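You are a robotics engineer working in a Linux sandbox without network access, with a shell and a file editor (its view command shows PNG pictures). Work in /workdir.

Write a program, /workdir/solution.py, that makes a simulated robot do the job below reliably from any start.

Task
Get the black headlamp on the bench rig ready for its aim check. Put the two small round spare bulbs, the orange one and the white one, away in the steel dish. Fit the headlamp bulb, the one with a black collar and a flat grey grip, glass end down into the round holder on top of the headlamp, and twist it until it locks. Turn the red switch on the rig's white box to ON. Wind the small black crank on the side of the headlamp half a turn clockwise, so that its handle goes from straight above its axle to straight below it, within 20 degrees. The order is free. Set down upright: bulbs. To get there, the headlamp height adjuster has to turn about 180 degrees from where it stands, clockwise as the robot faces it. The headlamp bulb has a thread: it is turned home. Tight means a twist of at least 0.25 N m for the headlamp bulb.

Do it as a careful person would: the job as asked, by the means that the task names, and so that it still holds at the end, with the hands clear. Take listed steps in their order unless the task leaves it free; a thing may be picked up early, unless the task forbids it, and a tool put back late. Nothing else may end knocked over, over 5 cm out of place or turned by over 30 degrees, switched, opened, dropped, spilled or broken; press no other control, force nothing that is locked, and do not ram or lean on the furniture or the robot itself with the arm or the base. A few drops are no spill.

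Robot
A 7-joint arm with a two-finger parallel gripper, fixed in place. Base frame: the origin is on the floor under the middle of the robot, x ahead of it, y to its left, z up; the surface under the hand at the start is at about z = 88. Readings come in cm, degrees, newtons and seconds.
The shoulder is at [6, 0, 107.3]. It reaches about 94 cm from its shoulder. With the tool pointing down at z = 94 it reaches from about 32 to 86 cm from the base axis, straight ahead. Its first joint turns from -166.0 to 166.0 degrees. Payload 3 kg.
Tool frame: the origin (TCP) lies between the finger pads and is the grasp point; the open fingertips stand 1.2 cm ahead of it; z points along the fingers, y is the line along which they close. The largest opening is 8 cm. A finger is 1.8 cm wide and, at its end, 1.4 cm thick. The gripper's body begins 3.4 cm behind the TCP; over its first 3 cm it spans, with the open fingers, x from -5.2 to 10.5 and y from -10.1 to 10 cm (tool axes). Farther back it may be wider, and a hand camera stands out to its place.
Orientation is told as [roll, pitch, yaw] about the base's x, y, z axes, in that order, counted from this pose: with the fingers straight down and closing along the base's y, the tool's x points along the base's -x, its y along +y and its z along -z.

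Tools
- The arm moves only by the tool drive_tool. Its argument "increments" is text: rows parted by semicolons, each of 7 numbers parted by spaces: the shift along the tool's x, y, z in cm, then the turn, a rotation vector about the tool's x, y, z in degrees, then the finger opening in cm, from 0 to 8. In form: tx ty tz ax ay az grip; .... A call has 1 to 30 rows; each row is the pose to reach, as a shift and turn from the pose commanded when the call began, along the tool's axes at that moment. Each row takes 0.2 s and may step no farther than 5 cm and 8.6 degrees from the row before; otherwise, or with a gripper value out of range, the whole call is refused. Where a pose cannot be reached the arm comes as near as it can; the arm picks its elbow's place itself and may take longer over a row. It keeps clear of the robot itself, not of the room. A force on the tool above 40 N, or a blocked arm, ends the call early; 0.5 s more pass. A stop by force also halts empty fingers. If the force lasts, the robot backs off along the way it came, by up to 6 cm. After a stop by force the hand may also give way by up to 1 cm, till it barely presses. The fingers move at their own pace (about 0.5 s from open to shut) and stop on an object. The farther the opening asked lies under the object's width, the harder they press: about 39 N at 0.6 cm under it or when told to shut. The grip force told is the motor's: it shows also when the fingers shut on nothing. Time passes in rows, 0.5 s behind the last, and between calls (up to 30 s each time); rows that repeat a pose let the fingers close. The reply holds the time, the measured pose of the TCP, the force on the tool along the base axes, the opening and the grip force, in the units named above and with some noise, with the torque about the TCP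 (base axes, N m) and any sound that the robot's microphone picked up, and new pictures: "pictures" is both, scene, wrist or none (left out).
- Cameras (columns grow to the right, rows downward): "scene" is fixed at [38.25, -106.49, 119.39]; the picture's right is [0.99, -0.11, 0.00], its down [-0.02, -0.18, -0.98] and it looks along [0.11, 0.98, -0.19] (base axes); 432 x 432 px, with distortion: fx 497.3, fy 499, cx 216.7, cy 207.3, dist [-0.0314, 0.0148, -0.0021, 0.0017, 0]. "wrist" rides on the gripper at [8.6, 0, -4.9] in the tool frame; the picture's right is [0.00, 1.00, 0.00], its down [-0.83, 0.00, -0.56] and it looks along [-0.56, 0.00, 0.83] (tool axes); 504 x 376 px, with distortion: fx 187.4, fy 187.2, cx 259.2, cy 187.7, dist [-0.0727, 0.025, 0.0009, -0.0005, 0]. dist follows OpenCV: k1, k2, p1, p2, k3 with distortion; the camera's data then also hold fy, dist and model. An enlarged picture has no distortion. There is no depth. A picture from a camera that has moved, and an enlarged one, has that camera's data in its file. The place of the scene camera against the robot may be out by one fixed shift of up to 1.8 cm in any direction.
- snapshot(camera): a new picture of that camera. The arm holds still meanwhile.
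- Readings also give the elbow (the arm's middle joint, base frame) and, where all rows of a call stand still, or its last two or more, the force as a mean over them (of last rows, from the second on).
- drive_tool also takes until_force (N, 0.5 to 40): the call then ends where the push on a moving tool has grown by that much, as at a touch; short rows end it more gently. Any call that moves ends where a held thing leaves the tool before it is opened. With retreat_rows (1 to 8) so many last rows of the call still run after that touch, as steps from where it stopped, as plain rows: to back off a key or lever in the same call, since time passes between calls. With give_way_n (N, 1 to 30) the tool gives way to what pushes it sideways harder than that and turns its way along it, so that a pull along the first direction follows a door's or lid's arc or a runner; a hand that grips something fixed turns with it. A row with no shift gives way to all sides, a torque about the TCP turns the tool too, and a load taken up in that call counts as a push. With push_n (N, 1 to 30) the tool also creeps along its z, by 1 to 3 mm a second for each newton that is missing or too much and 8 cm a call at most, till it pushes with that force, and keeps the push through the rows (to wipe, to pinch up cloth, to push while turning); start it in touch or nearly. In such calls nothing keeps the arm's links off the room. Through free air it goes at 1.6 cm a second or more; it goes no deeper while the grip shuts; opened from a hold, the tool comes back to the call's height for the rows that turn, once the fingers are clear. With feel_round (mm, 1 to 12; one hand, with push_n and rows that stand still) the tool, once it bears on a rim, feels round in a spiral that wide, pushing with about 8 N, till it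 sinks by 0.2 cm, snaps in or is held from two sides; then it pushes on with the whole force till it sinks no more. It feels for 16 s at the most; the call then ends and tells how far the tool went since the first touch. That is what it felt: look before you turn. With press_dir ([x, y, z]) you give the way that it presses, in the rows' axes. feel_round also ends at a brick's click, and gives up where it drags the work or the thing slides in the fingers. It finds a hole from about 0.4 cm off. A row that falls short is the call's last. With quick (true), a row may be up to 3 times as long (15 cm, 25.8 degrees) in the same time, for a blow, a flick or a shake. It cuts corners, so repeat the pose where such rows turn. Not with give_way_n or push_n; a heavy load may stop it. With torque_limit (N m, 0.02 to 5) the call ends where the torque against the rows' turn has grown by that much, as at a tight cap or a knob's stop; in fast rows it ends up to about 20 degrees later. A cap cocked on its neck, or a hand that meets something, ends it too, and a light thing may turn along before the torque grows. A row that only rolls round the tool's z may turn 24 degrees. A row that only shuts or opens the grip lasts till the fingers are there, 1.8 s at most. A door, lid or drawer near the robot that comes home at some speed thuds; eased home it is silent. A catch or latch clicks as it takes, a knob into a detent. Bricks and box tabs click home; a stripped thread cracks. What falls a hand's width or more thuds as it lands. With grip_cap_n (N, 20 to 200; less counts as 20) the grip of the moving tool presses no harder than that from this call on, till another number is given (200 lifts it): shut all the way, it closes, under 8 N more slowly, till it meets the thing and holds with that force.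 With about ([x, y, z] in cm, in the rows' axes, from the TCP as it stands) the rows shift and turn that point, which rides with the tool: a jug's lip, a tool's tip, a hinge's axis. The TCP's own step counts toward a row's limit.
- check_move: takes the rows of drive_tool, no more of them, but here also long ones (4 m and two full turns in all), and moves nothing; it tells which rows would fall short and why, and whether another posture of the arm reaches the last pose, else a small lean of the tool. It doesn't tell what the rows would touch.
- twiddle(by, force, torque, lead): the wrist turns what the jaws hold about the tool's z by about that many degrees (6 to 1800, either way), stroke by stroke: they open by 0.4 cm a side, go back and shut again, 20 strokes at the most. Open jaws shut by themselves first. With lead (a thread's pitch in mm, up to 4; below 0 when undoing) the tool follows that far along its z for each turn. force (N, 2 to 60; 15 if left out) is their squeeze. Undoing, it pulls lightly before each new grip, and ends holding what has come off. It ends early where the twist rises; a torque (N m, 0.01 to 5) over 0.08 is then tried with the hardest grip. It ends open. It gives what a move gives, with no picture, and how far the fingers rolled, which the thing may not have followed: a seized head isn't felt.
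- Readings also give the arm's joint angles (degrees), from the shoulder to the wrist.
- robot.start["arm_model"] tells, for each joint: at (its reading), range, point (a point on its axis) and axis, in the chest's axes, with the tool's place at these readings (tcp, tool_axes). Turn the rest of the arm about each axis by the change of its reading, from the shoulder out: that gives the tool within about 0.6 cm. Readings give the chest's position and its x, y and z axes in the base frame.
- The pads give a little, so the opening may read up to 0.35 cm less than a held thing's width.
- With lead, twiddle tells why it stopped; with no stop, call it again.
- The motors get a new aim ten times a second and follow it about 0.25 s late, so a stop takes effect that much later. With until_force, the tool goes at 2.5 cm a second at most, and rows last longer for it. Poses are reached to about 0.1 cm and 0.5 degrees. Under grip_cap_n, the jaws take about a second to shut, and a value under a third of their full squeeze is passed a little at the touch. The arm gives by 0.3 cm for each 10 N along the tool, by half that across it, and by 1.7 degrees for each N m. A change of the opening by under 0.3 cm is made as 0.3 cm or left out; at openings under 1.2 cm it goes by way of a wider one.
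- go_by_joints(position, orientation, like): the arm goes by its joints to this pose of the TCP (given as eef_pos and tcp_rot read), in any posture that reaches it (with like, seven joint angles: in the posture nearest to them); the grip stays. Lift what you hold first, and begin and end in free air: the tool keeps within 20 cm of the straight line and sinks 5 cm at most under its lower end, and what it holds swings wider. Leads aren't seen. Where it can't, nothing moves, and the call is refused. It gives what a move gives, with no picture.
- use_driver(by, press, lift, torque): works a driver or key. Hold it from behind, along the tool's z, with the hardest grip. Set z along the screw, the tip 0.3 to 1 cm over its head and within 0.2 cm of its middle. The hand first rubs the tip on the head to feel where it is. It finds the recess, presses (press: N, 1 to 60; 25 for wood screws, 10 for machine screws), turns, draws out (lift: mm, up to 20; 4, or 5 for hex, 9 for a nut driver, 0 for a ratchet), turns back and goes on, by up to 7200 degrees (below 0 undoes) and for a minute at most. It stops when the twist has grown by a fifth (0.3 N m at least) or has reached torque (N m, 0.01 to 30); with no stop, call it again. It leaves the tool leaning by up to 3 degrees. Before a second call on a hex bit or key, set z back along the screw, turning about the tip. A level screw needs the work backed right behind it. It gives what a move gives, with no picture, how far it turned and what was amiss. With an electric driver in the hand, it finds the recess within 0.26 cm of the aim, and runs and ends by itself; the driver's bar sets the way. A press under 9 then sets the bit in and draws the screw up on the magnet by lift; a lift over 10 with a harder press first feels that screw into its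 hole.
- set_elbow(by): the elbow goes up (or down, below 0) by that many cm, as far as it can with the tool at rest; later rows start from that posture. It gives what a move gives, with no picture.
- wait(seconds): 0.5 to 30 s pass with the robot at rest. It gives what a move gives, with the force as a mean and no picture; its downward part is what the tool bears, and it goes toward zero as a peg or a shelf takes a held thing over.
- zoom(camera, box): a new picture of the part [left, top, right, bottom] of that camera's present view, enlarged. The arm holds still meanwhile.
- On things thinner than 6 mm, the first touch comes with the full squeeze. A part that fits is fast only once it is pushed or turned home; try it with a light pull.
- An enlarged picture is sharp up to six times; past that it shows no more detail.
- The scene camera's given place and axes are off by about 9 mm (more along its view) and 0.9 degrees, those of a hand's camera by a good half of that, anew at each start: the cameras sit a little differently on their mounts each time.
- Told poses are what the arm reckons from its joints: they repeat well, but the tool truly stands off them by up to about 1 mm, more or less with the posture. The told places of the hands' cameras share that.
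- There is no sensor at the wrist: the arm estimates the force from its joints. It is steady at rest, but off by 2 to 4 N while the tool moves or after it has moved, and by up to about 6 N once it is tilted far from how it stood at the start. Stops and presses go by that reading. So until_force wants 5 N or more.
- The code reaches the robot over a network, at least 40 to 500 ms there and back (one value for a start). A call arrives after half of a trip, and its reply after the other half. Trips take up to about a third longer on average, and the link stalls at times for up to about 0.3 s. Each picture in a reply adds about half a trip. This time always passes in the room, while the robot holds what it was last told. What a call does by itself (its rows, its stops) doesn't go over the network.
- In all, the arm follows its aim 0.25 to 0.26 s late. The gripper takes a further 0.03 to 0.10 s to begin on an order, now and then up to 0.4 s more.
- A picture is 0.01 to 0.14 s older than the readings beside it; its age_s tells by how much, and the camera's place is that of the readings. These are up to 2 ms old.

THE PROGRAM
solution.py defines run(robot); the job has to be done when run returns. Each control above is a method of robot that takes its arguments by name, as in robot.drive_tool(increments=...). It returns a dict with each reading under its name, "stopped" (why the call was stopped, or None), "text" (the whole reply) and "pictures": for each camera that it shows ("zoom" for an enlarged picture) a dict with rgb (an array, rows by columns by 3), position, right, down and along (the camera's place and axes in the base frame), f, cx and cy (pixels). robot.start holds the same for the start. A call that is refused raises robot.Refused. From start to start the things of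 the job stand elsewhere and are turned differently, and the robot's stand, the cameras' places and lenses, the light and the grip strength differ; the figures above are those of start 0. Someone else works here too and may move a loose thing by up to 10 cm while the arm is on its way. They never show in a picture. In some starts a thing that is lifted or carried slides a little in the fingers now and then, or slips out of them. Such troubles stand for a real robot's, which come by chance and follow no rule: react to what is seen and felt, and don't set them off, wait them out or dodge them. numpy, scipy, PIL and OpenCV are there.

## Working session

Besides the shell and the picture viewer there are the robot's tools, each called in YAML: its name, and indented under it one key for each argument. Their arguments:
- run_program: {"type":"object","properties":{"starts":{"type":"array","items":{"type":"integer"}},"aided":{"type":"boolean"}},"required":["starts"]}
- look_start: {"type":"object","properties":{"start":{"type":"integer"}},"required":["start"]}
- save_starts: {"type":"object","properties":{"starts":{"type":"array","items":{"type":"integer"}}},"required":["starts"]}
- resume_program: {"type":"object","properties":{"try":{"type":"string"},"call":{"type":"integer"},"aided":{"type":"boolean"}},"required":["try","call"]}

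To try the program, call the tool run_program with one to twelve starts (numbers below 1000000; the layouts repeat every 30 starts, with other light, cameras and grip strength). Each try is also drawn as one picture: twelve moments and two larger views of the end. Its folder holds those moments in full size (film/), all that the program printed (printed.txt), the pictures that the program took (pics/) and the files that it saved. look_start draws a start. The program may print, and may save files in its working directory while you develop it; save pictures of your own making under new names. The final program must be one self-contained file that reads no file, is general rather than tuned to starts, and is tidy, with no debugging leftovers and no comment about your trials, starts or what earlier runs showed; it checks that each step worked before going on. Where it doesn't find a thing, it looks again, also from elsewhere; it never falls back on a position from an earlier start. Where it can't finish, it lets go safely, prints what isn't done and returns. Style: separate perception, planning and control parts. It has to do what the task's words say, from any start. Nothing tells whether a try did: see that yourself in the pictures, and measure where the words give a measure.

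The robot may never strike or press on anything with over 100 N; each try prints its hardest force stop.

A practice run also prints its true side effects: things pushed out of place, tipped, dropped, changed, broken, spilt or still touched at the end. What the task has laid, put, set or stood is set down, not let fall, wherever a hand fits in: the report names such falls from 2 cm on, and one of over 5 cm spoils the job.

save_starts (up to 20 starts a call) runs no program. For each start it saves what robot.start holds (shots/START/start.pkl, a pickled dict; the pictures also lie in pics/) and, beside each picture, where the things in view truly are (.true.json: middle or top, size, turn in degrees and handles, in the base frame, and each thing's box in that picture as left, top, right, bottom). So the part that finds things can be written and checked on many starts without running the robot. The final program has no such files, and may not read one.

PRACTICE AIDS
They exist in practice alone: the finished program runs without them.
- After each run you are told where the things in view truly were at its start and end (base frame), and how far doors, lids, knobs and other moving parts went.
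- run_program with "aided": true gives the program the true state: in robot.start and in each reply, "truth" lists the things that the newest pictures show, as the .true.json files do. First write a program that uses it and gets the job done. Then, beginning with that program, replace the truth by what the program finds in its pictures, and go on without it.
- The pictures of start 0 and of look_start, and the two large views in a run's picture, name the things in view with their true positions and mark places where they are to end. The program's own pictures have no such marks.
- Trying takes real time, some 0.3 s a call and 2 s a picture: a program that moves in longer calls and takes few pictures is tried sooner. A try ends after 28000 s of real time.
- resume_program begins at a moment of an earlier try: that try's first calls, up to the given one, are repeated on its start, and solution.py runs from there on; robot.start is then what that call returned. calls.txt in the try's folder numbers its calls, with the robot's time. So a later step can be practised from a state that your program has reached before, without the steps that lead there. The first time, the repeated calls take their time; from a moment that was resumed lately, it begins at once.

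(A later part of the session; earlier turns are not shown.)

```bash
cd /workdir && cat src/20_view.py src/22_calib.py src/23_fit.py src/24_rig.py src/26_loose.py
```

```text
# ======================================================================================
# Perception
# ======================================================================================

class View:
    """A picture with its camera.

    `mount` corrects the told place of the camera; `hand` holds spheres that block its sight.
    """

    def __init__(self, picture, mount=Pose(), hand=()):
        self.rgb = np.ascontiguousarray(picture["rgb"])
        axes = np.column_stack([picture["right"], picture["down"], picture["along"]])
        self.told = Pose(picture["position"], Rotation.from_matrix(axes).as_matrix())
        self.focal = np.array([picture["f"], picture.get("fy", picture["f"])], float)
        self.centre = np.array([picture["cx"], picture["cy"]], float)
        self.dist = np.array(picture.get("dist", np.zeros(5)), float)
        self.size = np.array(self.rgb.shape[1::-1])
        self.mount = mount
        self.open_sight = self._sight_past(np.reshape(hand, (-1, 4)))

    def _sight_past(self, spheres):
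        """For each block of 4 by 4 pixels, whether its ray misses all the spheres."""
        pixels = np.stack(np.meshgrid(*(np.arange(1.5, n + 4, 4) for n in self.size)), -1)
        centres = self.pose.inv()(spheres[:, :3])
        along = np.maximum(unit(self.local_rays(pixels)) @ centres.T, 0)
        return np.all(np.sum(centres ** 2, 1) - along ** 2 > (spheres[:, 3] + 0.25) ** 2, -1)

    @property
    def pose(self):
        return self.told @ self.mount

    def _distort(self, x, y):
        k1, k2, p1, p2, k3 = self.dist
        r2 = np.minimum(x * x + y * y, 4.0)
        radial = 1 + r2 * (k1 + r2 * (k2 + r2 * k3))
        return (x * radial + 2 * p1 * x * y + p2 * (r2 + 2 * x * x),
                y * radial + p1 * (r2 + 2 * y * y) + 2 * p2 * x * y)

    def project(self, points):
        local = self.pose.inv()(points)
        depth = np.maximum(local[..., 2], 1e-3)
        xy = np.stack(self._distort(local[..., 0] / depth, local[..., 1] / depth), -1)
        return xy * self.focal + self.centre

    def local_rays(self, pixels):
        seen = (np.asarray(pixels, float) - self.centre) / self.focal
        xy = seen.copy()
        for _ in range(12):
            xy += seen - np.stack(self._distort(xy[..., 0], xy[..., 1]), -1)
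        return np.concatenate([xy, np.ones_like(xy[..., :1])], -1)

    def on_plane(self, pixels, height):
        """Where the rays through these pixels meet a level plane."""
        return meet_plane(self.pose, self.local_rays(pixels), height)

    def shows(self, points, margin=2.0):
        """Whether the points lie in the picture and clear of the hand."""
        uv = self.project(points)
        inside = np.all((uv >= margin) & (uv <= self.size - 1 - margin), -1)
        inside &= self.pose.inv()(points)[..., 2] > 1.0
        blocks = (np.clip(uv, 0, self.size - 1) // 4).astype(int)
        return inside & self.open_sight[blocks[..., 1], blocks[..., 0]]

    def sample(self, image, points):
        """The values of an image of this view at the given points in space."""
        uv = self.project(points).astype(np.float32)
        flat = uv.reshape(-1, uv.shape[-2], 2)
        values = cv2.remap(image, flat[..., 0], flat[..., 1], cv2.INTER_LINEAR,
                           borderMode=cv2.BORDER_REPLICATE)
        return values.reshape(uv.shape[:-1] + image.shape[2:])

    def tones(self):
        """The picture in several tones, on a log scale; "any" holds brightness and warmth."""
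        red, green, blue = np.moveaxis(np.log(self.rgb.astype(np.float32) + 8.0), -1, 0)
        light, warm = (red + green + blue) / 3, red - blue
        light -= np.median(light)
        return {"light": light, "dark": -light, "warm": warm, "cool": -warm, "red": red - green,
                "amber": np.minimum(3 * (red - green), green - blue), "pale": light - np.abs(warm),
                "edge": 3 * np.abs(light - blur(light, 1.5)), "any": np.dstack([light, warm])}

    def pixels_per_cm(self, point):
        return self.focal[0] / max(self.pose.inv()(point)[2], 1.0)


def meet_plane(camera, local_rays, height):
    rays = local_rays @ camera.R.T
    return camera.p + rays * ((height - camera.p[2]) / rays[..., 2])[..., None]


def level_grid(frame, x_range, y_range, height, step):
    """Points of a level grid in a frame; rows run along its x and columns along its y."""
    xs, ys = np.meshgrid(np.arange(*x_range, step), np.arange(*y_range, step), indexing="ij")
    return frame(np.stack([xs, ys, np.full_like(xs, height)], -1))


def blur(image, sigma):
    return cv2.GaussianBlur(image, (0, 0), sigma)



def climb(score, guesses, spread, rounds=7, count=240):
    """The parameters that score best, sought ever closer round the best guesses so far."""
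    random = np.random.default_rng(0)
    tries = np.atleast_2d(guesses).astype(float)
    for k in range(rounds + 1):
        scores = np.concatenate([score(part) for part in np.array_split(tries, len(tries) // 2000 + 1)])
        order = np.argsort(-scores)[:8]
        best, top = tries[order], scores[order[0]]
        noise = random.normal(size=(count, tries.shape[1])) * np.multiply(spread, 0.6 ** k)
        tries = np.vstack([best, best[np.arange(count) % len(best)] + noise])
    return best[0], top

# ---- The hand camera's mount, from marks on the bench seen from several poses ---------

def bench_texture(view, grid):
    """The bench top from above with its shading taken out, and where that is valid."""
    valid = view.shows(grid) & (np.linalg.norm(grid - view.pose.p, axis=-1) < 55)
    grey = view.sample(view.tones["light"], grid)
    return blur(grey, 1.0) - blur(grey, 6.0), valid


def peak_offset(three):
    bend = three[0] - 2 * three[1] + three[2]
    return 0.5 * (three[0] - three[2]) / bend if bend < 0 else 0.0


def match_marks(first, second, reach, half=12):
    """Pairs of grid places (row, column) that show the same mark in two textures."""
    (image_a, valid_a), (image_b, valid_b) = first, second
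    window = np.ones((2 * half + 1,) * 2, np.uint8)
    usable = cv2.erode((valid_a & valid_b).astype(np.uint8), window, borderValue=0)
    corners = cv2.goodFeaturesToTrack(image_a, 60, 0.004, half, mask=usable, blockSize=15)
    padded = np.pad(image_b, reach)
    pairs = []
    for col, row in ([] if corners is None else corners.reshape(-1, 2).astype(int)):
        patch = image_a[row - half:row + half + 1, col - half:col + half + 1]
        area = padded[row - half:row + half + 1 + 2 * reach, col - half:col + half + 1 + 2 * reach]
        score = cv2.matchTemplate(area, patch, cv2.TM_CCOEFF_NORMED)
        r, c = np.unravel_index(score.argmax(), score.shape)
        if score[r, c] > 0.8 and 0 < r < 2 * reach and 0 < c < 2 * reach:
            pairs.append([row, col, row + r - reach + peak_offset(score[r - 1:r + 2, c]),
                          col + c - reach + peak_offset(score[r, c - 1:c + 2])])
    return np.reshape(pairs, (-1, 2, 2))


def calibrate_mount(views, rig):
    """Corrects the views' mount till they agree on the marks; tells on how many they do."""
    step, guess = 0.15, np.zeros(6)
    grid = level_grid(rig, BENCH_X, BENCH_Y, BENCH_Z, step)
    for reach, scales in ((22, (1.0, 0.3, 0.1)), (6, (0.1, 0.04)), (4, (0.04,))):
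        textures = [bench_texture(view, grid) for view in views]
        links = []
        for i, j in itertools.combinations(range(len(views)), 2):
            cells = match_marks(textures[i], textures[j], reach)
            points = grid[0, 0] + step * cells @ rig.R[:, :2].T
            links.append([(views[k].told, views[k].pose.inv()(points[:, side]))
                          for side, k in enumerate((i, j))])

        def misses(change):
            mount = Pose().nudged(change)
            ends = [[meet_plane(told @ mount, rays, BENCH_Z) for told, rays in link] for link in links]
            return np.concatenate([(a - b)[:, :2] for a, b in ends])

        for scale in scales:
            guess = least_squares(lambda change: np.append(misses(change), scale * change),
                                  guess, loss="cauchy", f_scale=scale).x
        for view in views:
            view.mount = Pose().nudged(guess)
    return int(np.sum(np.linalg.norm(misses(guess), axis=1) < 0.12))



# ---- Fitting the outline of a thing to pictures --------------------------------------

def outline(parts, eye, count=48):
    """For each part, points on the visible stretches of its outline and the ways outward."""
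    middles = [part.corners.mean(0) for part in parts]
    ahead = unit(np.mean(middles, 0) - eye)
    across = np.linalg.svd(ahead[None])[2][1:]

    def flat(points):
        return (100 * (points - eye) @ across.T / ((points - eye) @ ahead)[:, None]).astype(np.float32)

    rings = [part.corners[cv2.convexHull(flat(part.corners), returnPoints=False)[:, 0]] for part in parts]
    edges = []
    for ring, middle in zip(rings, middles):
        closed = np.vstack([ring, ring[:1]])
        marks = np.append(0, np.cumsum(np.linalg.norm(np.diff(flat(closed), axis=0), axis=1)))
        at = (np.arange(count) + 0.5) / count * marks[-1]
        points = np.column_stack([np.interp(at, marks, column) for column in closed.T])
        outward = unit(np.cross(np.diff(closed, axis=0)[np.searchsorted(marks, at) - 1], points - eye))
        outward *= np.sign(np.sum(outward * (points - middle), 1, keepdims=True))
        seen = np.ones(count, bool)
        for other, cover, its_middle in zip(parts, rings, middles):
            if other.solid and np.linalg.norm(its_middle - eye) < np.linalg.norm(middle - eye):
                seen &= [cv2.pointPolygonTest(flat(cover), point.tolist(), False) < 0 for point in flat(points)]
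        edges.append((points[seen], outward[seen]))
    return edges


def outline_contrast(views, parts, pose, width):
    """How much of each part's outline is seen, and a function that tells its contrast.

    The function takes small changes of the pose, and gives a row of parts for each.
    """
    probes, seen_points = [], np.full(len(parts), 4.0)
    for view in views:
        for k, (points, outward) in enumerate(outline(parts, pose.inv()(view.pose.p))):
            seen = view.shows(pose(points))
            if seen.sum() > 3:
                scale = view.pixels_per_cm(pose(points[seen]).mean(0))
                reach = max(width, 1.2 / scale) * outward[seen]
                image = blur(view.tones[parts[k].tone], max(0.6 * width * scale, 0.7))
                probes.append((view, image, k, np.vstack([points[seen] - reach, points[seen] + reach])))
                seen_points[k] += seen.sum()

    def contrast(changes):
        turns, total = from_rotvec(changes[:, 3:]), np.zeros((len(changes), len(parts)))
        for view, image, k, points in probes:
            moved = pose(np.einsum("mij,nj->mni", turns, points) + changes[:, None, :3])
            inner, outer = np.split(view.sample(image, moved), 2, axis=1)
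            step = np.linalg.norm(inner - outer, axis=-1) if image.ndim == 3 else inner - outer
            total[:, k] += np.sum(step / (np.abs(step) + 0.25), 1)
        return total / seen_points

    return seen_points, contrast


def fit(views, parts, pose, spread, widths=(0.3, 0.12, 0.05)):
    """The pose that suits the pictures best, and how well: 0 is no outline, 1 a perfect one.

    `spread` tells how far off the first pose may be, along and about its own axes.
    """
    for width in widths:
        seen_points, contrast = outline_contrast(views, parts, pose, width)
        weights = seen_points * [part.weight for part in parts]
        change, _ = climb(lambda changes: contrast(changes) @ weights, np.zeros(6),
                          np.multiply(spread, width / widths[0]), 6, 160)
        pose = pose.nudged(change)
    each = np.maximum(contrast(change[None])[0], 0.01)
    return pose, np.exp(np.average(np.log(each), weights=weights))


# ---- The rig ---------------------------------------------------------------------------

def box_faces(xs, ys, zs):
    """Points spread over the top, the front and the sides of a box, and their normals."""
    low, high = np.transpose([xs, ys, zs])
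    shares = np.linspace(0.1, 0.9, 3)
    faces = [(low + np.insert(pair, axis, end) * (high - low), np.eye(3)[axis] * (2 * end - 1))
             for axis, end in ((0, 0), (1, 0), (1, 1), (2, 1))
             for pair in itertools.product(shares, shares)]
    return np.array(faces).transpose(1, 0, 2)


def rig_paint():
    """Patches of the rig: their tone, its least value, their points and their normals."""
    label = block([LABEL_X], np.add(LABEL_Y, (0.8, -0.8)), np.linspace(*np.add(LABEL_Z, (0.8, -0.8)), 3))
    margin = block([LABEL_X], np.add(LABEL_Y, (-1.4, 1.4)), np.linspace(*LABEL_Z, 3))
    return [("warm", 0.55, label, np.tile(-X, (6, 1))),
            ("cool", -0.4, margin, np.tile(-X, (6, 1))),
            ("light", -0.3, margin, np.tile(-X, (6, 1))),
            ("red", 0.55, SWITCH_AXLE - np.outer((0.8, 1.6, 2.4), X), np.zeros((3, 3))),
            ("dark", 0.3, *box_faces((-12, 5), (-8.5, 7), (93, 105))),
            ("cool", 0.2, *box_faces((-19, 5), (19.7, 40), (111, 118)))]


def find_rig(views):
    """The rig's rough pose, and how well its worst patch fits (-1 to 1).

    Each red spot is tried as the rig's switch, with the rig facing every way.
    """
    patches = [([np.clip((blur(view.tones[tone], 1.2) - least) / 0.2, -1, 1) for view in views], *shape)
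               for tone, least, *shape in rig_paint()]

    def fits(tries):
        turns, rows = from_rotvec(np.outer(tries[:, 2], Z)), []
        for images, points, normals in patches:
            points = np.einsum("mij,nj->mni", turns, points - SWITCH_AXLE * (X + Y))
            points += (tries * (X + Y))[:, None]
            normals = np.einsum("mij,nj->mni", turns, normals)
            total, count = 0, 2
            for view, image in zip(views, images):
                seen = view.shows(points) & (np.sum((view.pose.p - points) * normals, -1) >= 0)
                total, count = total + np.sum(view.sample(image, points) * seen, 1), count + seen.sum(1)
            rows.append(total / count)
        return np.array(rows)

    spots = [view.on_plane(pixel, SWITCH_AXLE[2]) for view in views for pixel in
             cv2.connectedComponentsWithStats(np.uint8(blur(view.tones["red"], 1.0) > 0.7))[3][1:]]
    guesses = [(*spot[:2], yaw) for spot in spots if np.linalg.norm(spot[:2]) < 120 for yaw in range(0, 360, 6)]
    if not guesses:
        return None, -1.0
    best, _ = climb(lambda tries: fits(tries).sum(0), guesses, (1.2, 1.2, 4.0))
    return upright(best * (X + Y), best[2]) @ Pose(-SWITCH_AXLE * (X + Y)), fits(best[None]).min()

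def measure_rig(rough, label_views, holder_views):
    """The rig's pose from close pictures of the switch's label and the holder, or None."""
    label, on_label = fit(label_views, [LABEL], rough @ Pose(SWITCH_AXLE), (0.5, 0.5, 0, 0, 0, 0))
    holder, on_holder = fit(holder_views, HOLDER, rough @ Pose(HOLDER_TOP * Z), (0.7, 0.7, 0.1, 0, 0, 0),
                            (0.4, 0.15, 0.06))
    misfit = np.linalg.norm((label.p - holder.p)[:2]) - np.linalg.norm(SWITCH_AXLE[:2])
    if min(on_label, on_holder) < 0.4 or abs(misfit) > 0.6:
        return None
    return upright(holder.p * (X + Y), heading(label.p - holder.p) - heading(SWITCH_AXLE))


def axle_angle(views, part, axle, angles):
    """How far a part stands turned about an axle's x, or None if it is at none of the angles."""
    fits = [fit(views, [part], axle @ Pose(R=turn(X, angle)), (0.08, 0.08, 0.08, 10, 0, 0))
            for angle in angles]
    pose, quality = max(fits, key=lambda found: found[1])
    way = axle.inv()(pose(part.corners.mean(0)))
    return np.degrees(np.arctan2(-way[1], way[2])) if quality > 0.3 else None


# ---- Loose things ----------------------------------------------------------------------

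def sees(view, points, room):
    near = np.linalg.norm(points - view.pose.p, axis=-1) < 55
    return near & view.shows(points) & ~room.hides(view.pose.p, points)


def mark_evidence(kind, view, places):
    """How strongly a view shows a thing's marks: one row for each yaw, one column a place."""
    scale = view.focal[0] / max(view.pose.p[2] - BENCH_Z, 8.0)
    groups = []
    for tone, points in kind.marks:
        image = blur(view.tones[tone], 1.0) - blur(view.tones[tone], 2.0 * scale)
        image = image / (np.abs(image) + 0.25)
        groups.append([view.sample(image, places[:, None] + points @ turn(Z, yaw).T).mean(1)
                       for yaw in kind.yaws])
    return np.min(groups, 0) + 0.3 * np.mean(groups, 0)


def spot(name, views, room, count=4):
    """Rough poses at which a thing may lie on the bench, well apart from one another."""
    kind = KINDS[name]
    places = level_grid(room.rig, (-49, -3), (-52, 52), BENCH_Z, 0.5).reshape(-1, 3)
    if name != "dish":
        places[:, 2] = room.support(places) + kind.rest_height
    places = places[room.is_free(places + 0.5 * Z, KINDS if name == "dish" else [name])]
    middles = places + np.mean([points.mean(0)[2] for _, points in kind.marks]) * Z
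    total, looks = np.zeros((len(kind.yaws), len(places))), np.full(len(places), 0.5)
    for view in views:
        seen = sees(view, middles, room)
        if seen.any():
            total[:, seen] += mark_evidence(kind, view, places[seen])
            looks += seen
    evidence, guesses = total / looks, []
    for _ in range(count):
        yaw, place = np.unravel_index(evidence.argmax(), evidence.shape)
        guesses.append(upright(places[place], kind.yaws[yaw]))
        evidence[:, np.linalg.norm(places - places[place], axis=1) < 2.5] = -np.inf
    return guesses


def recognise(name, views, room, guesses):
    """The pose near one of the guesses at which the views show a thing best, or None."""
    kind, best, least = KINDS[name], None, 0.45
    spread = (0.4, 0.4, 0, 0, 0, 12 if len(kind.yaws) > 1 else 0)
    for guess in guesses:
        seeing = [view for view in views if sees(view, guess(kind.parts[0].corners), room).mean() > 0.4]
        if seeing:
            pose, quality = fit(seeing, kind.parts, guess, spread)
            middle = pose(kind.marks[0][1])
            warmth = np.median([view.sample(view.tones["warm"], middle) for view in seeing])
            if quality > least and kind.warmth[0] < warmth < kind.warmth[1]:
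                best, least = pose, quality
    return best


def held_bulb(view, tool, held):
    """The headlamp bulb's pose in the tool frame, or None; it may have slid between the pads."""
    middle = held(3 * Z)
    along = unit((middle - tool.inv()(view.pose.p)) * (X + Z))
    sight = Pose(middle, np.column_stack([np.cross(Y, along), Y, along]))
    inside = sight.inv() @ held
    parts = [Part(inside(part.corners), "any", solid=part.solid) for part in (CAGE_RING, COLLAR, TAB)]
    fits = []
    for aside in (0, 0.7, -0.7):
        rough, _ = fit([view], parts, tool @ sight @ Pose(aside * X), (0.4, 0.05, 0.3, 0, 3, 0), (0.3, 0.15))
        fits.append(fit([view], parts, rough, (0.06, 0.04, 0.3, 0, 2, 0), (0.1, 0.06, 0.04)))
    pose, quality = max(fits, key=lambda found: found[1])
    return tool.inv() @ pose @ inside if quality > 0.45 else None
```

```bash
cd /workdir && cat dev/fake.py dev/tools.py dev/mk.sh dev/par.sh dev/o.sh dev/lib.py dev/data.py; python3 dev/tab2.py
```

```text
# kinematics-only robot with perfect perception, for testing the motion logic
exec(open('/workdir/dev/p1.py').read().split("if __name__")[0])
import traceback
class Fake:
    Refused=KeyError
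    def __init__(s,i,seed=None):
        s.start=start(i); s.K=Kinematics(s.start); s.q=np.array(s.start['joint angles']); s.aim=s.K.chain(s.q)[0]; s.gap=8; s.rig=true_rig(i)
        T=true_things(i); s.things={n:true_pose(n,T) if TN[n] in T else s.rig@upright([-32,-5.15,88],-90) for n in KINDS}
        s.held=None; s.t=0; s.n=0; s.switch=-45; s.crank=0; s.lever=None; s.seat=None; s.swivels=0; s.short=0
        s.room=Room(s.rig,s.K.shoulder)
        if seed:
            rng=np.random.default_rng(seed); n=rng.choice(list(KINDS))
            for m in s.things:
                if m!=n: s.room.put(m,s.things[m])
            for _ in range(100):
                P=s.things[n].shifted(turn(Z,rng.uniform(0,360))@X*rng.uniform(3,10)).turned(Z,rng.normal()*15); r=KINDS[n].hull.radius+(2.5 if n in SPARES else 1)
                if s.rig.inv()(P.p)[0]>-48.5+r and s.room.clearance(np.array([[*P.p[:2],89.5,r]]),('bench',))>0 and not s.room.in_dish(P.p): s.things[n]=P; s.moved=(n,s.rig.inv()(P.p)[:2].round(0).tolist()); break
    def rep(s,stopped=None):
        P=s.K.chain(s.q)[0]; s.n+=1
        return {'eef_pos':P.p,'tcp_rot':Rotation.from_matrix(P.R@FINGERS_DOWN).as_euler('xyz',degrees=True),'joint angles':s.q,'finger_gap':s.gap,'stopped':stopped}
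    def drive_tool(s,increments,**o):
        a=s.aim; s.t+=0.6
        for row in increments.split(';'):
            v=np.array(row.split(),float); P=a.nudged(v); s.t+=0.2
            d,an=s.aim.gap_to(P); assert d<5.001 and an<8.6,(d,an)
            q=s.K.follow(s.q,P)
            if q is None or s.K.margin(q)<-8: s.short+=1; return s.rep('it fell short')
            if s.held and s.held[0]=='headlamp bulb':
                B=s.rig.inv()@P@s.held[1]
                if np.hypot(*B.p[:2])<0.5 and B.p[2]<105.15: return s.rep('force')
                if np.hypot(*B.p[:2])<0.5 and B.p[2]<105.4:
                    s.seat=s.seat or B; tw=-wrap(heading(B.R[:,0])-heading(s.seat.R[:,0])); s.gap=1.2+max(0,tw-91)*0.03
            if s.lever:
                r=rotvec(P.R@s.aim.R.T)@s.rig.R[:,0]; setattr(s,s.lever,getattr(s,s.lever)+r)
            s.q,s.aim=q,P
            if s.held: s.things[s.held[0]]=P@s.held[1]
            if v[6]>s.gap or not(s.held or s.lever):
                s.held=s.lever=None; s.gap=v[6]
                if v[6]==0:
                    for n,T in s.things.items():
                        if n!='dish' and np.linalg.norm(T(5.3*Z*(n not in SPARES))-P.p)<1.3: s.held=(n,P.inv()@T); s.gap=KINDS[n].grip_width
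                    p=s.rig.inv()(P.p)
                    if np.linalg.norm(p-SWITCH_AXLE)<4: s.lever='switch'; s.gap=1.06; s.switch=-30
                    if np.linalg.norm(p-crank_handle(s.crank,-20))<1: s.lever='crank'; s.gap=2.12
        return s.rep()
    def go_by_joints(s,position,orientation,like):
        P=Pose(position,Rotation.from_euler('xyz',orientation,degrees=True).as_matrix()@FINGERS_DOWN); s.q=s.K.follow(np.array(like),P); s.aim=P; s.t+=1.5; s.swivels+=1; return s.rep()
def install(F):
    def glance(s,n):
        P=F.things[n]; P=upright(P.p,heading(P.R[:,0])); s.note(n,P); return P
    Scout.glance=glance; Driver.look=lambda s:None; Driver.enlarge=lambda s,*a,**k:None
    Scout.take_stock=lambda s,v,names:[glance(s,n) for n in names]
    Scout.bulb_in_hand=lambda s,h:h
    globals()['axle_angle']=lambda v,part,*a: F.switch if part is POINTER else wrap(F.crank)
def simulate(i,seed=None):
    F=Fake(i,seed); install(F); t=time.time(); msgs=[]
    globals()['print']=lambda *a:msgs.append(a[0].replace('Trying to ',''))
    try:
        d=Driver(F)
        for k,p in zip(range(3),lookouts(d.pose)): d.move(p)
        sc=Scout(Pilot(d,Planner(F.K,Room(F.rig,F.K.shoulder)))); G.update(sc=sc,F=F)
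        v=sc.survey()
        for st in (OVER_CRANK,OVER_HOLDER,BEFORE_SWITCH): sc.go(st)
        sc.take_stock(v,KINDS); un=Job(sc).carry_out()
    except Exception: un=traceback.format_exc()[-600:]; v=[]
    del globals()['print']
    from collections import Counter
    print(i,seed,getattr(F,'moved',''),'views',len(v),'t%.0f'%F.t,'cpu%.0f'%(time.time()-t),'sw',F.swivels,'short',F.short,un,*['%dx %s'%(c,m) for m,c in Counter(msgs).items()],flush=True)
G={}
if __name__=='__main__':
    for a in sys.argv[1:]: simulate(*map(int,a.split(':')))
import pickle,time,traceback
np.set_printoptions(precision=2,suppress=True,linewidth=220)
LOG=[]; TRUTH={}; G={}
OUT=open('out.txt','w')
TN={'orange bulb':'indicator bulb','white bulb':'brake light bulb','dish':'steel parts dish','headlamp bulb':'headlamp bulb'}
import builtins
def say(*a): builtins.print(*a,file=OUT,flush=True)
def true_pose(n,T=TRUTH):
    t=T[TN[n]]; c=np.array(t['centre']); c[2]=t['foot_top_z'][0]
    if KINDS[n].rest_height: return upright(c+1.2*turn(Z,t['yaw'])@X+1.22*Z,t['yaw'])
    return upright(c,t['yaw'])
def rig_from_truth():
    h=TRUTH['headlamp bulb holder']; R=turn(Z,h['yaw']-90)
    return Pose(R@np.round(R.T@np.array([*h['centre'][:2],0])),R)
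def who():
    f=sys._getframe(2); names=[]
    while f:
        n=f.f_code.co_name
        if f.f_code.co_filename==who.__code__.co_filename and n not in('f','run','drive','move','wrapped','note','<lambda>','<listcomp>','go_','call','carry_out','attempt'): names.append(n)
        f=f.f_back
    return '/'.join(names[::-1])
import sys
class Spy:
    def __init__(s,robot): s.r=robot; s.start=robot.start; s.Refused=robot.Refused; s.t=0; s.n=0; s.last=robot.start; s.note(robot.start,'start',{})
    def note(s,rep,name,kw):
        s.t=rep.get('time_s',s.t); w=who()
        if 'eef_pos' in rep: s.last=rep
        for x in rep.get('truth',[]) or []: TRUTH[x['name']]=x
        l=s.last; R=Rotation.from_euler('xyz',l['tcp_rot'],degrees=True).as_matrix()@FINGERS_DOWN
        for k,p in (rep.get('pictures') or {}).items(): LOG.append(dict(tag=w,n=s.n,cam=k,pic=p,truth=dict(TRUTH),t=s.t,tool=(np.array(l['eef_pos']),R),gap=l['finger_gap'],joints=l['joint angles'],rig='room' in G and (G['room'].rig.p,G['room'].rig.R),mount=G.get('driver') and (G['driver'].mount.p,G['driver'].mount.R),load=G.get('driver') and G['driver'].load))
        if 'eef_pos' in rep:
            rig=G['room'].rig if 'room' in G else Pose(); P=rig.inv()@Pose(l['eef_pos'],R)
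            extra=[x for x in rep['text'].split('\n') if not x.startswith(('time_s','eef','tcp','ft_','finger','joint','elbow','chest','mean'))]
            say(s.n,'%.0fs'%s.t,w,name[:2],P.p,'az%.0f l%.0f'%(wrap(heading(P.R[:,1])-90),np.degrees(np.arccos(min(1,-P.R[2,2])))),'F',(np.array(l.get('mean force',l['ft_force']))@rig.R).round(0),'T',np.array(l['ft_torque'])@rig.R,'g',l['finger_gap'],l['finger_force'],*extra)
    def __getattr__(s,name):
        def f(**kw):
            rep=getattr(s.r,name)(**kw); s.n+=1; s.note(rep,name,kw); return rep
        return f
def hook(owner,name,after):
    old=getattr(owner,name) if owner else globals()[name]
    def wrapped(*a,**k):
        r=old(*a,**k); after(r,*a,**k); return r
    if owner: setattr(owner,name,wrapped)
    else: globals()[name]=wrapped
hook(Driver,'__init__',lambda r,s,*a:G.update(driver=s))
hook(Room,'__init__',lambda r,s,*a:G.update(room=s))
def _note(r,s,n,P):
    rig=s.room.rig; e=''
    if P is not None and TN[n] in TRUTH:
        E=true_pose(n).inv()@P; e='err %s %.0f tilt %s'%(E.p,wrap(heading(E.R[:,0]),360 if n in SPARES else 180),TRUTH[TN[n]]['tilt'])
    say('   NOTE',n,P and rig.inv()(P.p),P and round(heading((rig.inv()@P).R[:,0])),e)
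hook(Scout,'note',_note)
def _rig(r,s,rig):
    if 'headlamp bulb holder' in TRUTH: E=rig_from_truth().inv()@rig; say('   RIG err',E.p,'%.2f'%heading(E.R[:,0]))
    else: say('   RIG',rig.p,'%.2f'%heading(rig.R[:,0]))
hook(Room,'set_rig',_rig)
FITS=[]
hook(None,'fit',lambda r,*a,**k:FITS.append(round(float(r[1]),2)))
def _fits(tag):
    def f(r,*a,**k): say('   ',tag,a[0] if isinstance(a[0],str) else '',FITS,r if isinstance(r,(int,float)) else ''); FITS.clear()
    return f
for _n in ['recognise','measure_rig','axle_angle','held_bulb','calibrate_mount']: hook(None,_n,_fits(_n))
hook(Planner,'choose',lambda r,*a,**k: None if who().endswith('go/begin') else say('    plan',who().split('/')[-2:],r and 'c%.1f cl%.1f'%(r.cost,r.clearance)))
def _held(r,s,held):
    e=''
    if r is not None and 'headlamp bulb' in TRUTH: e='true-seen %s tilt %s'%(true_pose('headlamp bulb').p-(s.driver.pose@squared(r)).p,TRUTH['headlamp bulb']['tilt'])
    say('   HELD',r and (held.inv()@r).p,r and rotvec((held.inv()@r).R),e)
hook(Scout,'bulb_in_hand',_held)
_print=builtins.print
def print(*a): say('PRINT',*a); _print(*a)
def now(n): return TRUTH.get(n,{}).get('now')
def dump():
    for l in LOG: l['pic']=dict(l['pic'],rgb=cv2.imencode('.png',l['pic']['rgb'])[1])
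    pickle.dump(LOG,open('log.pkl','wb'))
_run=globals().get('run')
def run(robot):
    robot=Spy(robot)
    try: (globals().get('go_') or _run)(robot)
    except Exception: say(traceback.format_exc()); print('EXC',traceback.format_exc().split('\n')[-2])
    finally: dump()
#!/bin/bash
# build solution.py with the dev logger (+ extra files) and smoke-test it
cd /workdir; cat src/*.py dev/tools.py "$@" > solution.py
cd /tmp && python3 - <<'PY'
import pickle,runpy,ast,builtins
src=open('/workdir/solution.py').read(); g=runpy.run_path('/workdir/solution.py')
tree=ast.parse(src); known=set(g)|set(dir(builtins))
for n in ast.walk(tree):
    if isinstance(n,ast.Name) and isinstance(n.ctx,ast.Store): known.add(n.id)
    if isinstance(n,ast.arg): known.add(n.arg)
    if isinstance(n,(ast.FunctionDef,)): known.add(n.name)
    if isinstance(n,ast.ExceptHandler): known.add(n.name)
print('unknown names:',{n.id for n in ast.walk(tree) if isinstance(n,ast.Name)}-known)
class R:
    Refused=KeyError; start=pickle.load(open('/workdir/shots/0/start.pkl','rb'))
    def __getattr__(s,n): raise KeyError('smoke')
g['run'](R())
PY
#!/bin/bash
# par.sh script args... : split the args over two processes
s=$1; shift; a=(); b=(); k=0; for x in "$@"; do if ((k++%2)); then b+=($x); else a+=($x); fi; done
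export OMP_NUM_THREADS=1 OPENBLAS_NUM_THREADS=1
python3 $s "${a[@]}" > /tmp/pa.txt 2>&1 & python3 $s "${b[@]}" > /tmp/pb.txt 2>&1; wait; cat /tmp/pa.txt /tmp/pb.txt
#!/bin/bash
# usage: o.sh run from_n to_n
awk -v a=${2:-0} -v b=${3:-9999} '/^[0-9]+ /{n=$1} n>=a && n<=b' /workdir/runs/$1/out.txt | grep -v '/go/begin' | grep -v '_costs' | cut -c1-230 | sed 's/  */ /g; s/close_in\/begin\///'
import glob,pickle,json,sys,time
for f in sorted(glob.glob('/workdir/src/*.py')): exec(compile(open(f).read(),f,'exec'))
np.set_printoptions(precision=2,suppress=True,linewidth=170)
def true_things(i):
    T={}
    for c in ['scene','wrist']:
        for t in json.load(open(f'/workdir/shots/{i%30}/pics/000_{c}.true.json'))['things']: T[t['name']]=t
    return T
def true_rig(i):
    h=true_things(i)['headlamp bulb holder']; yaw=h['yaw']-90; R=turn(Z,yaw)
    b=R.T@np.array([*h['centre'][:2],0]); b=np.array([np.round(b[0]),np.round(b[1]),0])
    return Pose(R@b,R)
def start(i): return pickle.load(open(f'/workdir/shots/{i}/start.pkl','rb'))
def save(path,rgb,s=1):
    im=rgb[...,::-1] if rgb.ndim==3 else rgb
    cv2.imwrite(path,cv2.resize(np.ascontiguousarray(im),None,fx=s,fy=s,interpolation=cv2.INTER_CUBIC))
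def grid_img(ims,cols):
    h=max(i.shape[0] for i in ims); w=max(i.shape[1] for i in ims); rows=(len(ims)+cols-1)//cols
    M=np.zeros((rows*h,cols*w,3),np.uint8)
    for k,i in enumerate(ims): M[(k//cols)*h:(k//cols)*h+i.shape[0],(k%cols)*w:(k%cols)*w+i.shape[1]]=i
    return M
exec(open('/workdir/dev/lib.py').read())
import os
TN={'orange bulb':'indicator bulb','white bulb':'brake light bulb','dish':'steel parts dish','headlamp bulb':'headlamp bulb'}
def true_pose(n,T):
    t=T[TN[n]]; c=np.array(t['centre']); c[2]=t['foot_top_z'][0]
    if KINDS[n].rest_height: return upright(c+1.2*turn(Z,t['yaw'])@X+1.22*Z,t['yaw'])
    return upright(c,t['yaw'])
def perr(n,P,T):
    Q=true_pose(n,T); e=Q.inv()@P; return e.p,wrap(heading(e.R[:,0]),360 if KINDS[n].rest_height else 180) if n!='dish' else 0
class Data:
        path=path if path.startswith('/') else '/workdir/runs/'+path
        s.i=int(path.split('start')[-1]); s.L=pickle.load(open(path+'/log.pkl','rb')); s.rig=true_rig(s.i)
        m=s.L[-1]['mount']; s.mount=Pose(*m); s.room=Room(s.rig,np.array([6,0,107.3]))
    def view(s,l,with_load=True):
        pic=dict(l['pic'],rgb=cv2.imdecode(l['pic']['rgb'],1)); t=Pose(*l['tool'])
        sp=np.vstack([sight_spheres(l['gap']),l['load'] if with_load and l['load'] is not None else NO_LOAD])
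        v=View(pic,s.mount,placed(sp,[t])[0]); v.truth=l['truth']; v.tool=t; v.t=l['t']; v.n=l['n']; v.tag=l['tag']; v.gap=l['gap']; return v
    def views(s,tag,cam=None,with_load=True):
        return [s.view(l,with_load) for l in s.L if tag in l['tag'] and l['cam']!='scene' and (cam is None or l['cam']==cam)]
    def at(s,n,with_load=True): return s.view([l for l in s.L if l['n']==n and l['cam']!='scene'][0],with_load)
def draw(v,parts,pose,s=1,g=0.75):
    im=cv2.resize(np.clip(255*(v.rgb/255.)**g,0,255).astype(np.uint8),None,fx=s,fy=s,interpolation=cv2.INTER_AREA if s<1 else cv2.INTER_LINEAR)
    for P,_ in (outline(parts,pose.inv()(v.pose.p)) if pose is not None else []):
        if len(P):
            for uv,ok in zip((v.project(pose(P))+.5)*s-.5,v.shows(pose(P))): cv2.circle(im,tuple(np.round(uv*16).astype(int).tolist()),16,(0,255,0) if ok else (255,0,0),-1,cv2.LINE_AA,4)
    return im
0 0 base [-82.0, 15.0] d 83 sw 84 hb ([-32.0, -5.0], -90) or ([-46.8, 17.7], 111) wh ([-17.7, 13.1], 85) dish [-33.1, -19.2] tcp [-33.2, -6.1] cam [-43.8, -91.5] 497
1 45 base [-77.0, -5.0] d 77 sw 69 hb None or ([-20.5, -6.4], -95) wh ([-11.8, 13.8], -25) dish [-29.2, -21.0] tcp [-49.6, -34.7] cam [-59.8, -83.4] 496
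2 45 base [-82.0, 5.0] d 82 sw 78 hb ([-32.0, -4.9], -90) or ([-36.3, 1.1], -90) wh ([-38.6, 26.3], 90) dish [-33.9, -22.7] tcp [-37.8, -15.0] cam [-67.5, -76.6] 422
3 45 base [-82.0, 10.0] d 83 sw 81 hb ([-32.0, -5.0], -90) or ([-35.4, 30.9], 15) wh ([-29.6, 17.2], 45) dish [-32.5, -15.7] tcp [-43.6, 4.8] cam [-54.2, -76.8] 485
4 0 base [-82.0, 5.0] d 82 sw 78 hb ([-32.0, -5.0], -90) or ([-41.1, -12.1], 132) wh ([-41.0, 29.9], 30) dish [-40.4, -30.3] tcp [-40.6, 14.2] cam [-61.0, -82.9] 453
5 0 base [-72.0, -50.0] d 88 sw 60 hb None or ([-40.2, 19.3], -168) wh ([-18.4, 16.5], 101) dish [-39.3, -32.3] tcp [-27.0, -35.1] cam [-90.9, 40.8] 406
6 0 base [-82.0, 5.0] d 82 sw 78 hb ([-32.0, -5.0], -90) or ([-38.3, -8.5], -70) wh ([-31.2, 18.0], 90) dish [-25.0, -23.2] tcp [-33.8, -13.7] cam [-75.8, -66.4] 415
7 45 base [-87.0, 10.0] d 88 sw 85 hb ([-32.0, -4.9], -90) or ([-45.7, 12.6], 50) wh ([-9.0, 17.5], -180) dish [-37.8, -32.1] tcp [-40.7, -1.7] cam [-82.9, -75.4] 512
8 45 base [-82.0, -0.0] d 82 sw 76 hb None or ([-44.0, 14.3], -104) wh ([-22.8, 16.2], -20) dish [-28.4, -22.1] tcp [-44.9, -32.8] cam [-81.7, -76.1] 388
9 45 base [-82.0, 10.0] d 83 sw 81 hb None or ([-41.6, 27.4], -40) wh ([-26.0, 24.8], 146) dish [-24.8, -21.8] tcp [-46.4, 31.6] cam [-57.2, -79.1] 453
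10 45 base [-82.0, 10.0] d 83 sw 81 hb None or ([-41.3, -11.5], -54) wh ([-24.7, -4.5], -88) dish [-40.6, -27.4] tcp [-29.6, 21.0] cam [-39.1, -82.4] 454
11 45 base [-77.0, 10.0] d 78 sw 77 hb ([-32.0, -5.0], -90) or ([-31.9, -14.4], 153) wh ([-21.2, 16.5], -91) dish [-24.6, -34.8] tcp [-36.1, -16.8] cam [-67.8, -112.3] 573
12 -45 base [-82.0, 15.0] d 83 sw 84 hb None or ([-37.8, -12.5], 39) wh ([-40.9, 35.9], 15) dish [-32.7, -29.2] tcp [-55.6, -21.2] cam [-94.2, -100.6] 548
13 45 base [-77.0, 15.1] d 78 sw 80 hb ([-32.0, -4.9], -90) or ([-27.4, -10.5], -141) wh ([-39.2, 7.6], -131) dish [-29.1, -24.3] tcp [-44.5, -4.9] cam [-70.4, -78.0] 430
14 45 base [-82.0, 20.0] d 84 sw 87 hb None or ([-39.2, 25.2], -83) wh ([-45.5, 34.7], 160) dish [-33.4, -32.5] tcp [-27.4, 14.3] cam [-54.2, -87.5] 491
15 -270 base [-77.0, 15.0] d 78 sw 80 hb ([-32.0, -5.0], -90) or ([-31.8, -12.4], 11) wh ([-44.7, -0.2], 108) dish [-27.9, -31.3] tcp [-33.7, 10.9] cam [-125.5, -137.7] 573
16 45 base [-87.0, 5.0] d 87 sw 83 hb None or ([-41.1, 6.4], -119) wh ([-27.6, 22.3], -65) dish [-39.6, -32.1] tcp [-49.1, -30.1] cam [-59.2, -80.0] 440
17 0 base [-87.0, -5.0] d 87 sw 79 hb ([-32.0, -5.0], -90) or ([-37.9, 15.9], -66) wh ([-16.5, 13.9], -48) dish [-25.8, -26.3] tcp [-50.3, 5.9] cam [-83.7, 54.0] 480
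18 45 base [-87.0, 15.0] d 88 sw 88 hb None or ([-39.2, -4.2], -100) wh ([-29.6, 12.9], 95) dish [-35.1, -38.2] tcp [-56.2, -6.4] cam [-34.5, -89.8] 471
19 45 base [-77.0, 10.0] d 78 sw 77 hb None or ([-42.6, 25.9], -104) wh ([-30.9, 38.1], 41) dish [-32.9, -28.5] tcp [-55.3, -25.6] cam [-25.9, -79.6] 416
20 -45 base [-87.0, 5.0] d 87 sw 83 hb None or ([-25.9, -9.1], -102) wh ([-46.5, 21.1], 112) dish [-25.5, -23.4] tcp [-60.5, -28.6] cam [-45.1, -87.2] 466
21 45 base [-82.0, -0.0] d 82 sw 76 hb None or ([-18.8, 3.4], 143) wh ([-29.4, 13.4], -14) dish [-41.9, -20.4] tcp [-37.5, 19.9] cam [-38.9, -83.1] 488
22 0 base [-87.0, -5.0] d 87 sw 79 hb ([-32.0, -5.0], -90) or ([-21.2, -6.6], -124) wh ([-32.0, 7.6], -48) dish [-35.7, -39.2] tcp [-36.5, -19.8] cam [-72.6, 50.5] 458
23 45 base [-82.0, 5.0] d 82 sw 78 hb None or ([-44.8, 28.8], -22) wh ([-37.7, 9.4], -96) dish [-39.7, -35.9] tcp [-49.1, 23.4] cam [-40.8, -97.4] 550
24 45 base [-82.0, 20.0] d 84 sw 87 hb ([-32.0, -4.9], -90) or ([-31.0, 20.6], -48) wh ([-42.1, 6.2], -141) dish [-27.7, -25.2] tcp [-42.6, -13.0] cam [-80.4, -67.1] 376
25 45 base [-82.0, 10.0] d 83 sw 81 hb None or ([-42.9, 18.6], 94) wh ([-7.8, 13.5], -81) dish [-33.9, -37.3] tcp [-33.7, 25.8] cam [-110.6, -89.0] 573
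26 45 base [-77.0, 15.1] d 78 sw 80 hb ([-32.0, -4.9], -90) or ([-30.9, 21.8], -57) wh ([-33.4, 12.6], 130) dish [-23.6, -27.7] tcp [-35.9, 2.7] cam [-38.3, -81.2] 517
27 45 base [-87.0, -5.0] d 87 sw 79 hb ([-32.0, -5.0], -90) or ([-38.2, 22.1], -158) wh ([-40.2, 35.1], 151) dish [-36.3, -23.7] tcp [-37.0, -18.4] cam [-19.7, -85.4] 417
28 45 base [-82.0, -20.0] d 84 sw 69 hb None or ([-22.4, -3.2], -40) wh ([-45.5, -0.6], -21) dish [-25.0, -34.5] tcp [-45.5, -36.5] cam [-13.4, -131.8] 573
29 45 base [-77.0, 10.0] d 78 sw 77 hb ([-32.0, -5.0], -90) or ([-42.9, 9.5], 41) wh ([-26.0, 4.5], 168) dish [-39.1, -26.4] tcp [-44.7, -15.2] cam [-44.0, -90.6] 520
```

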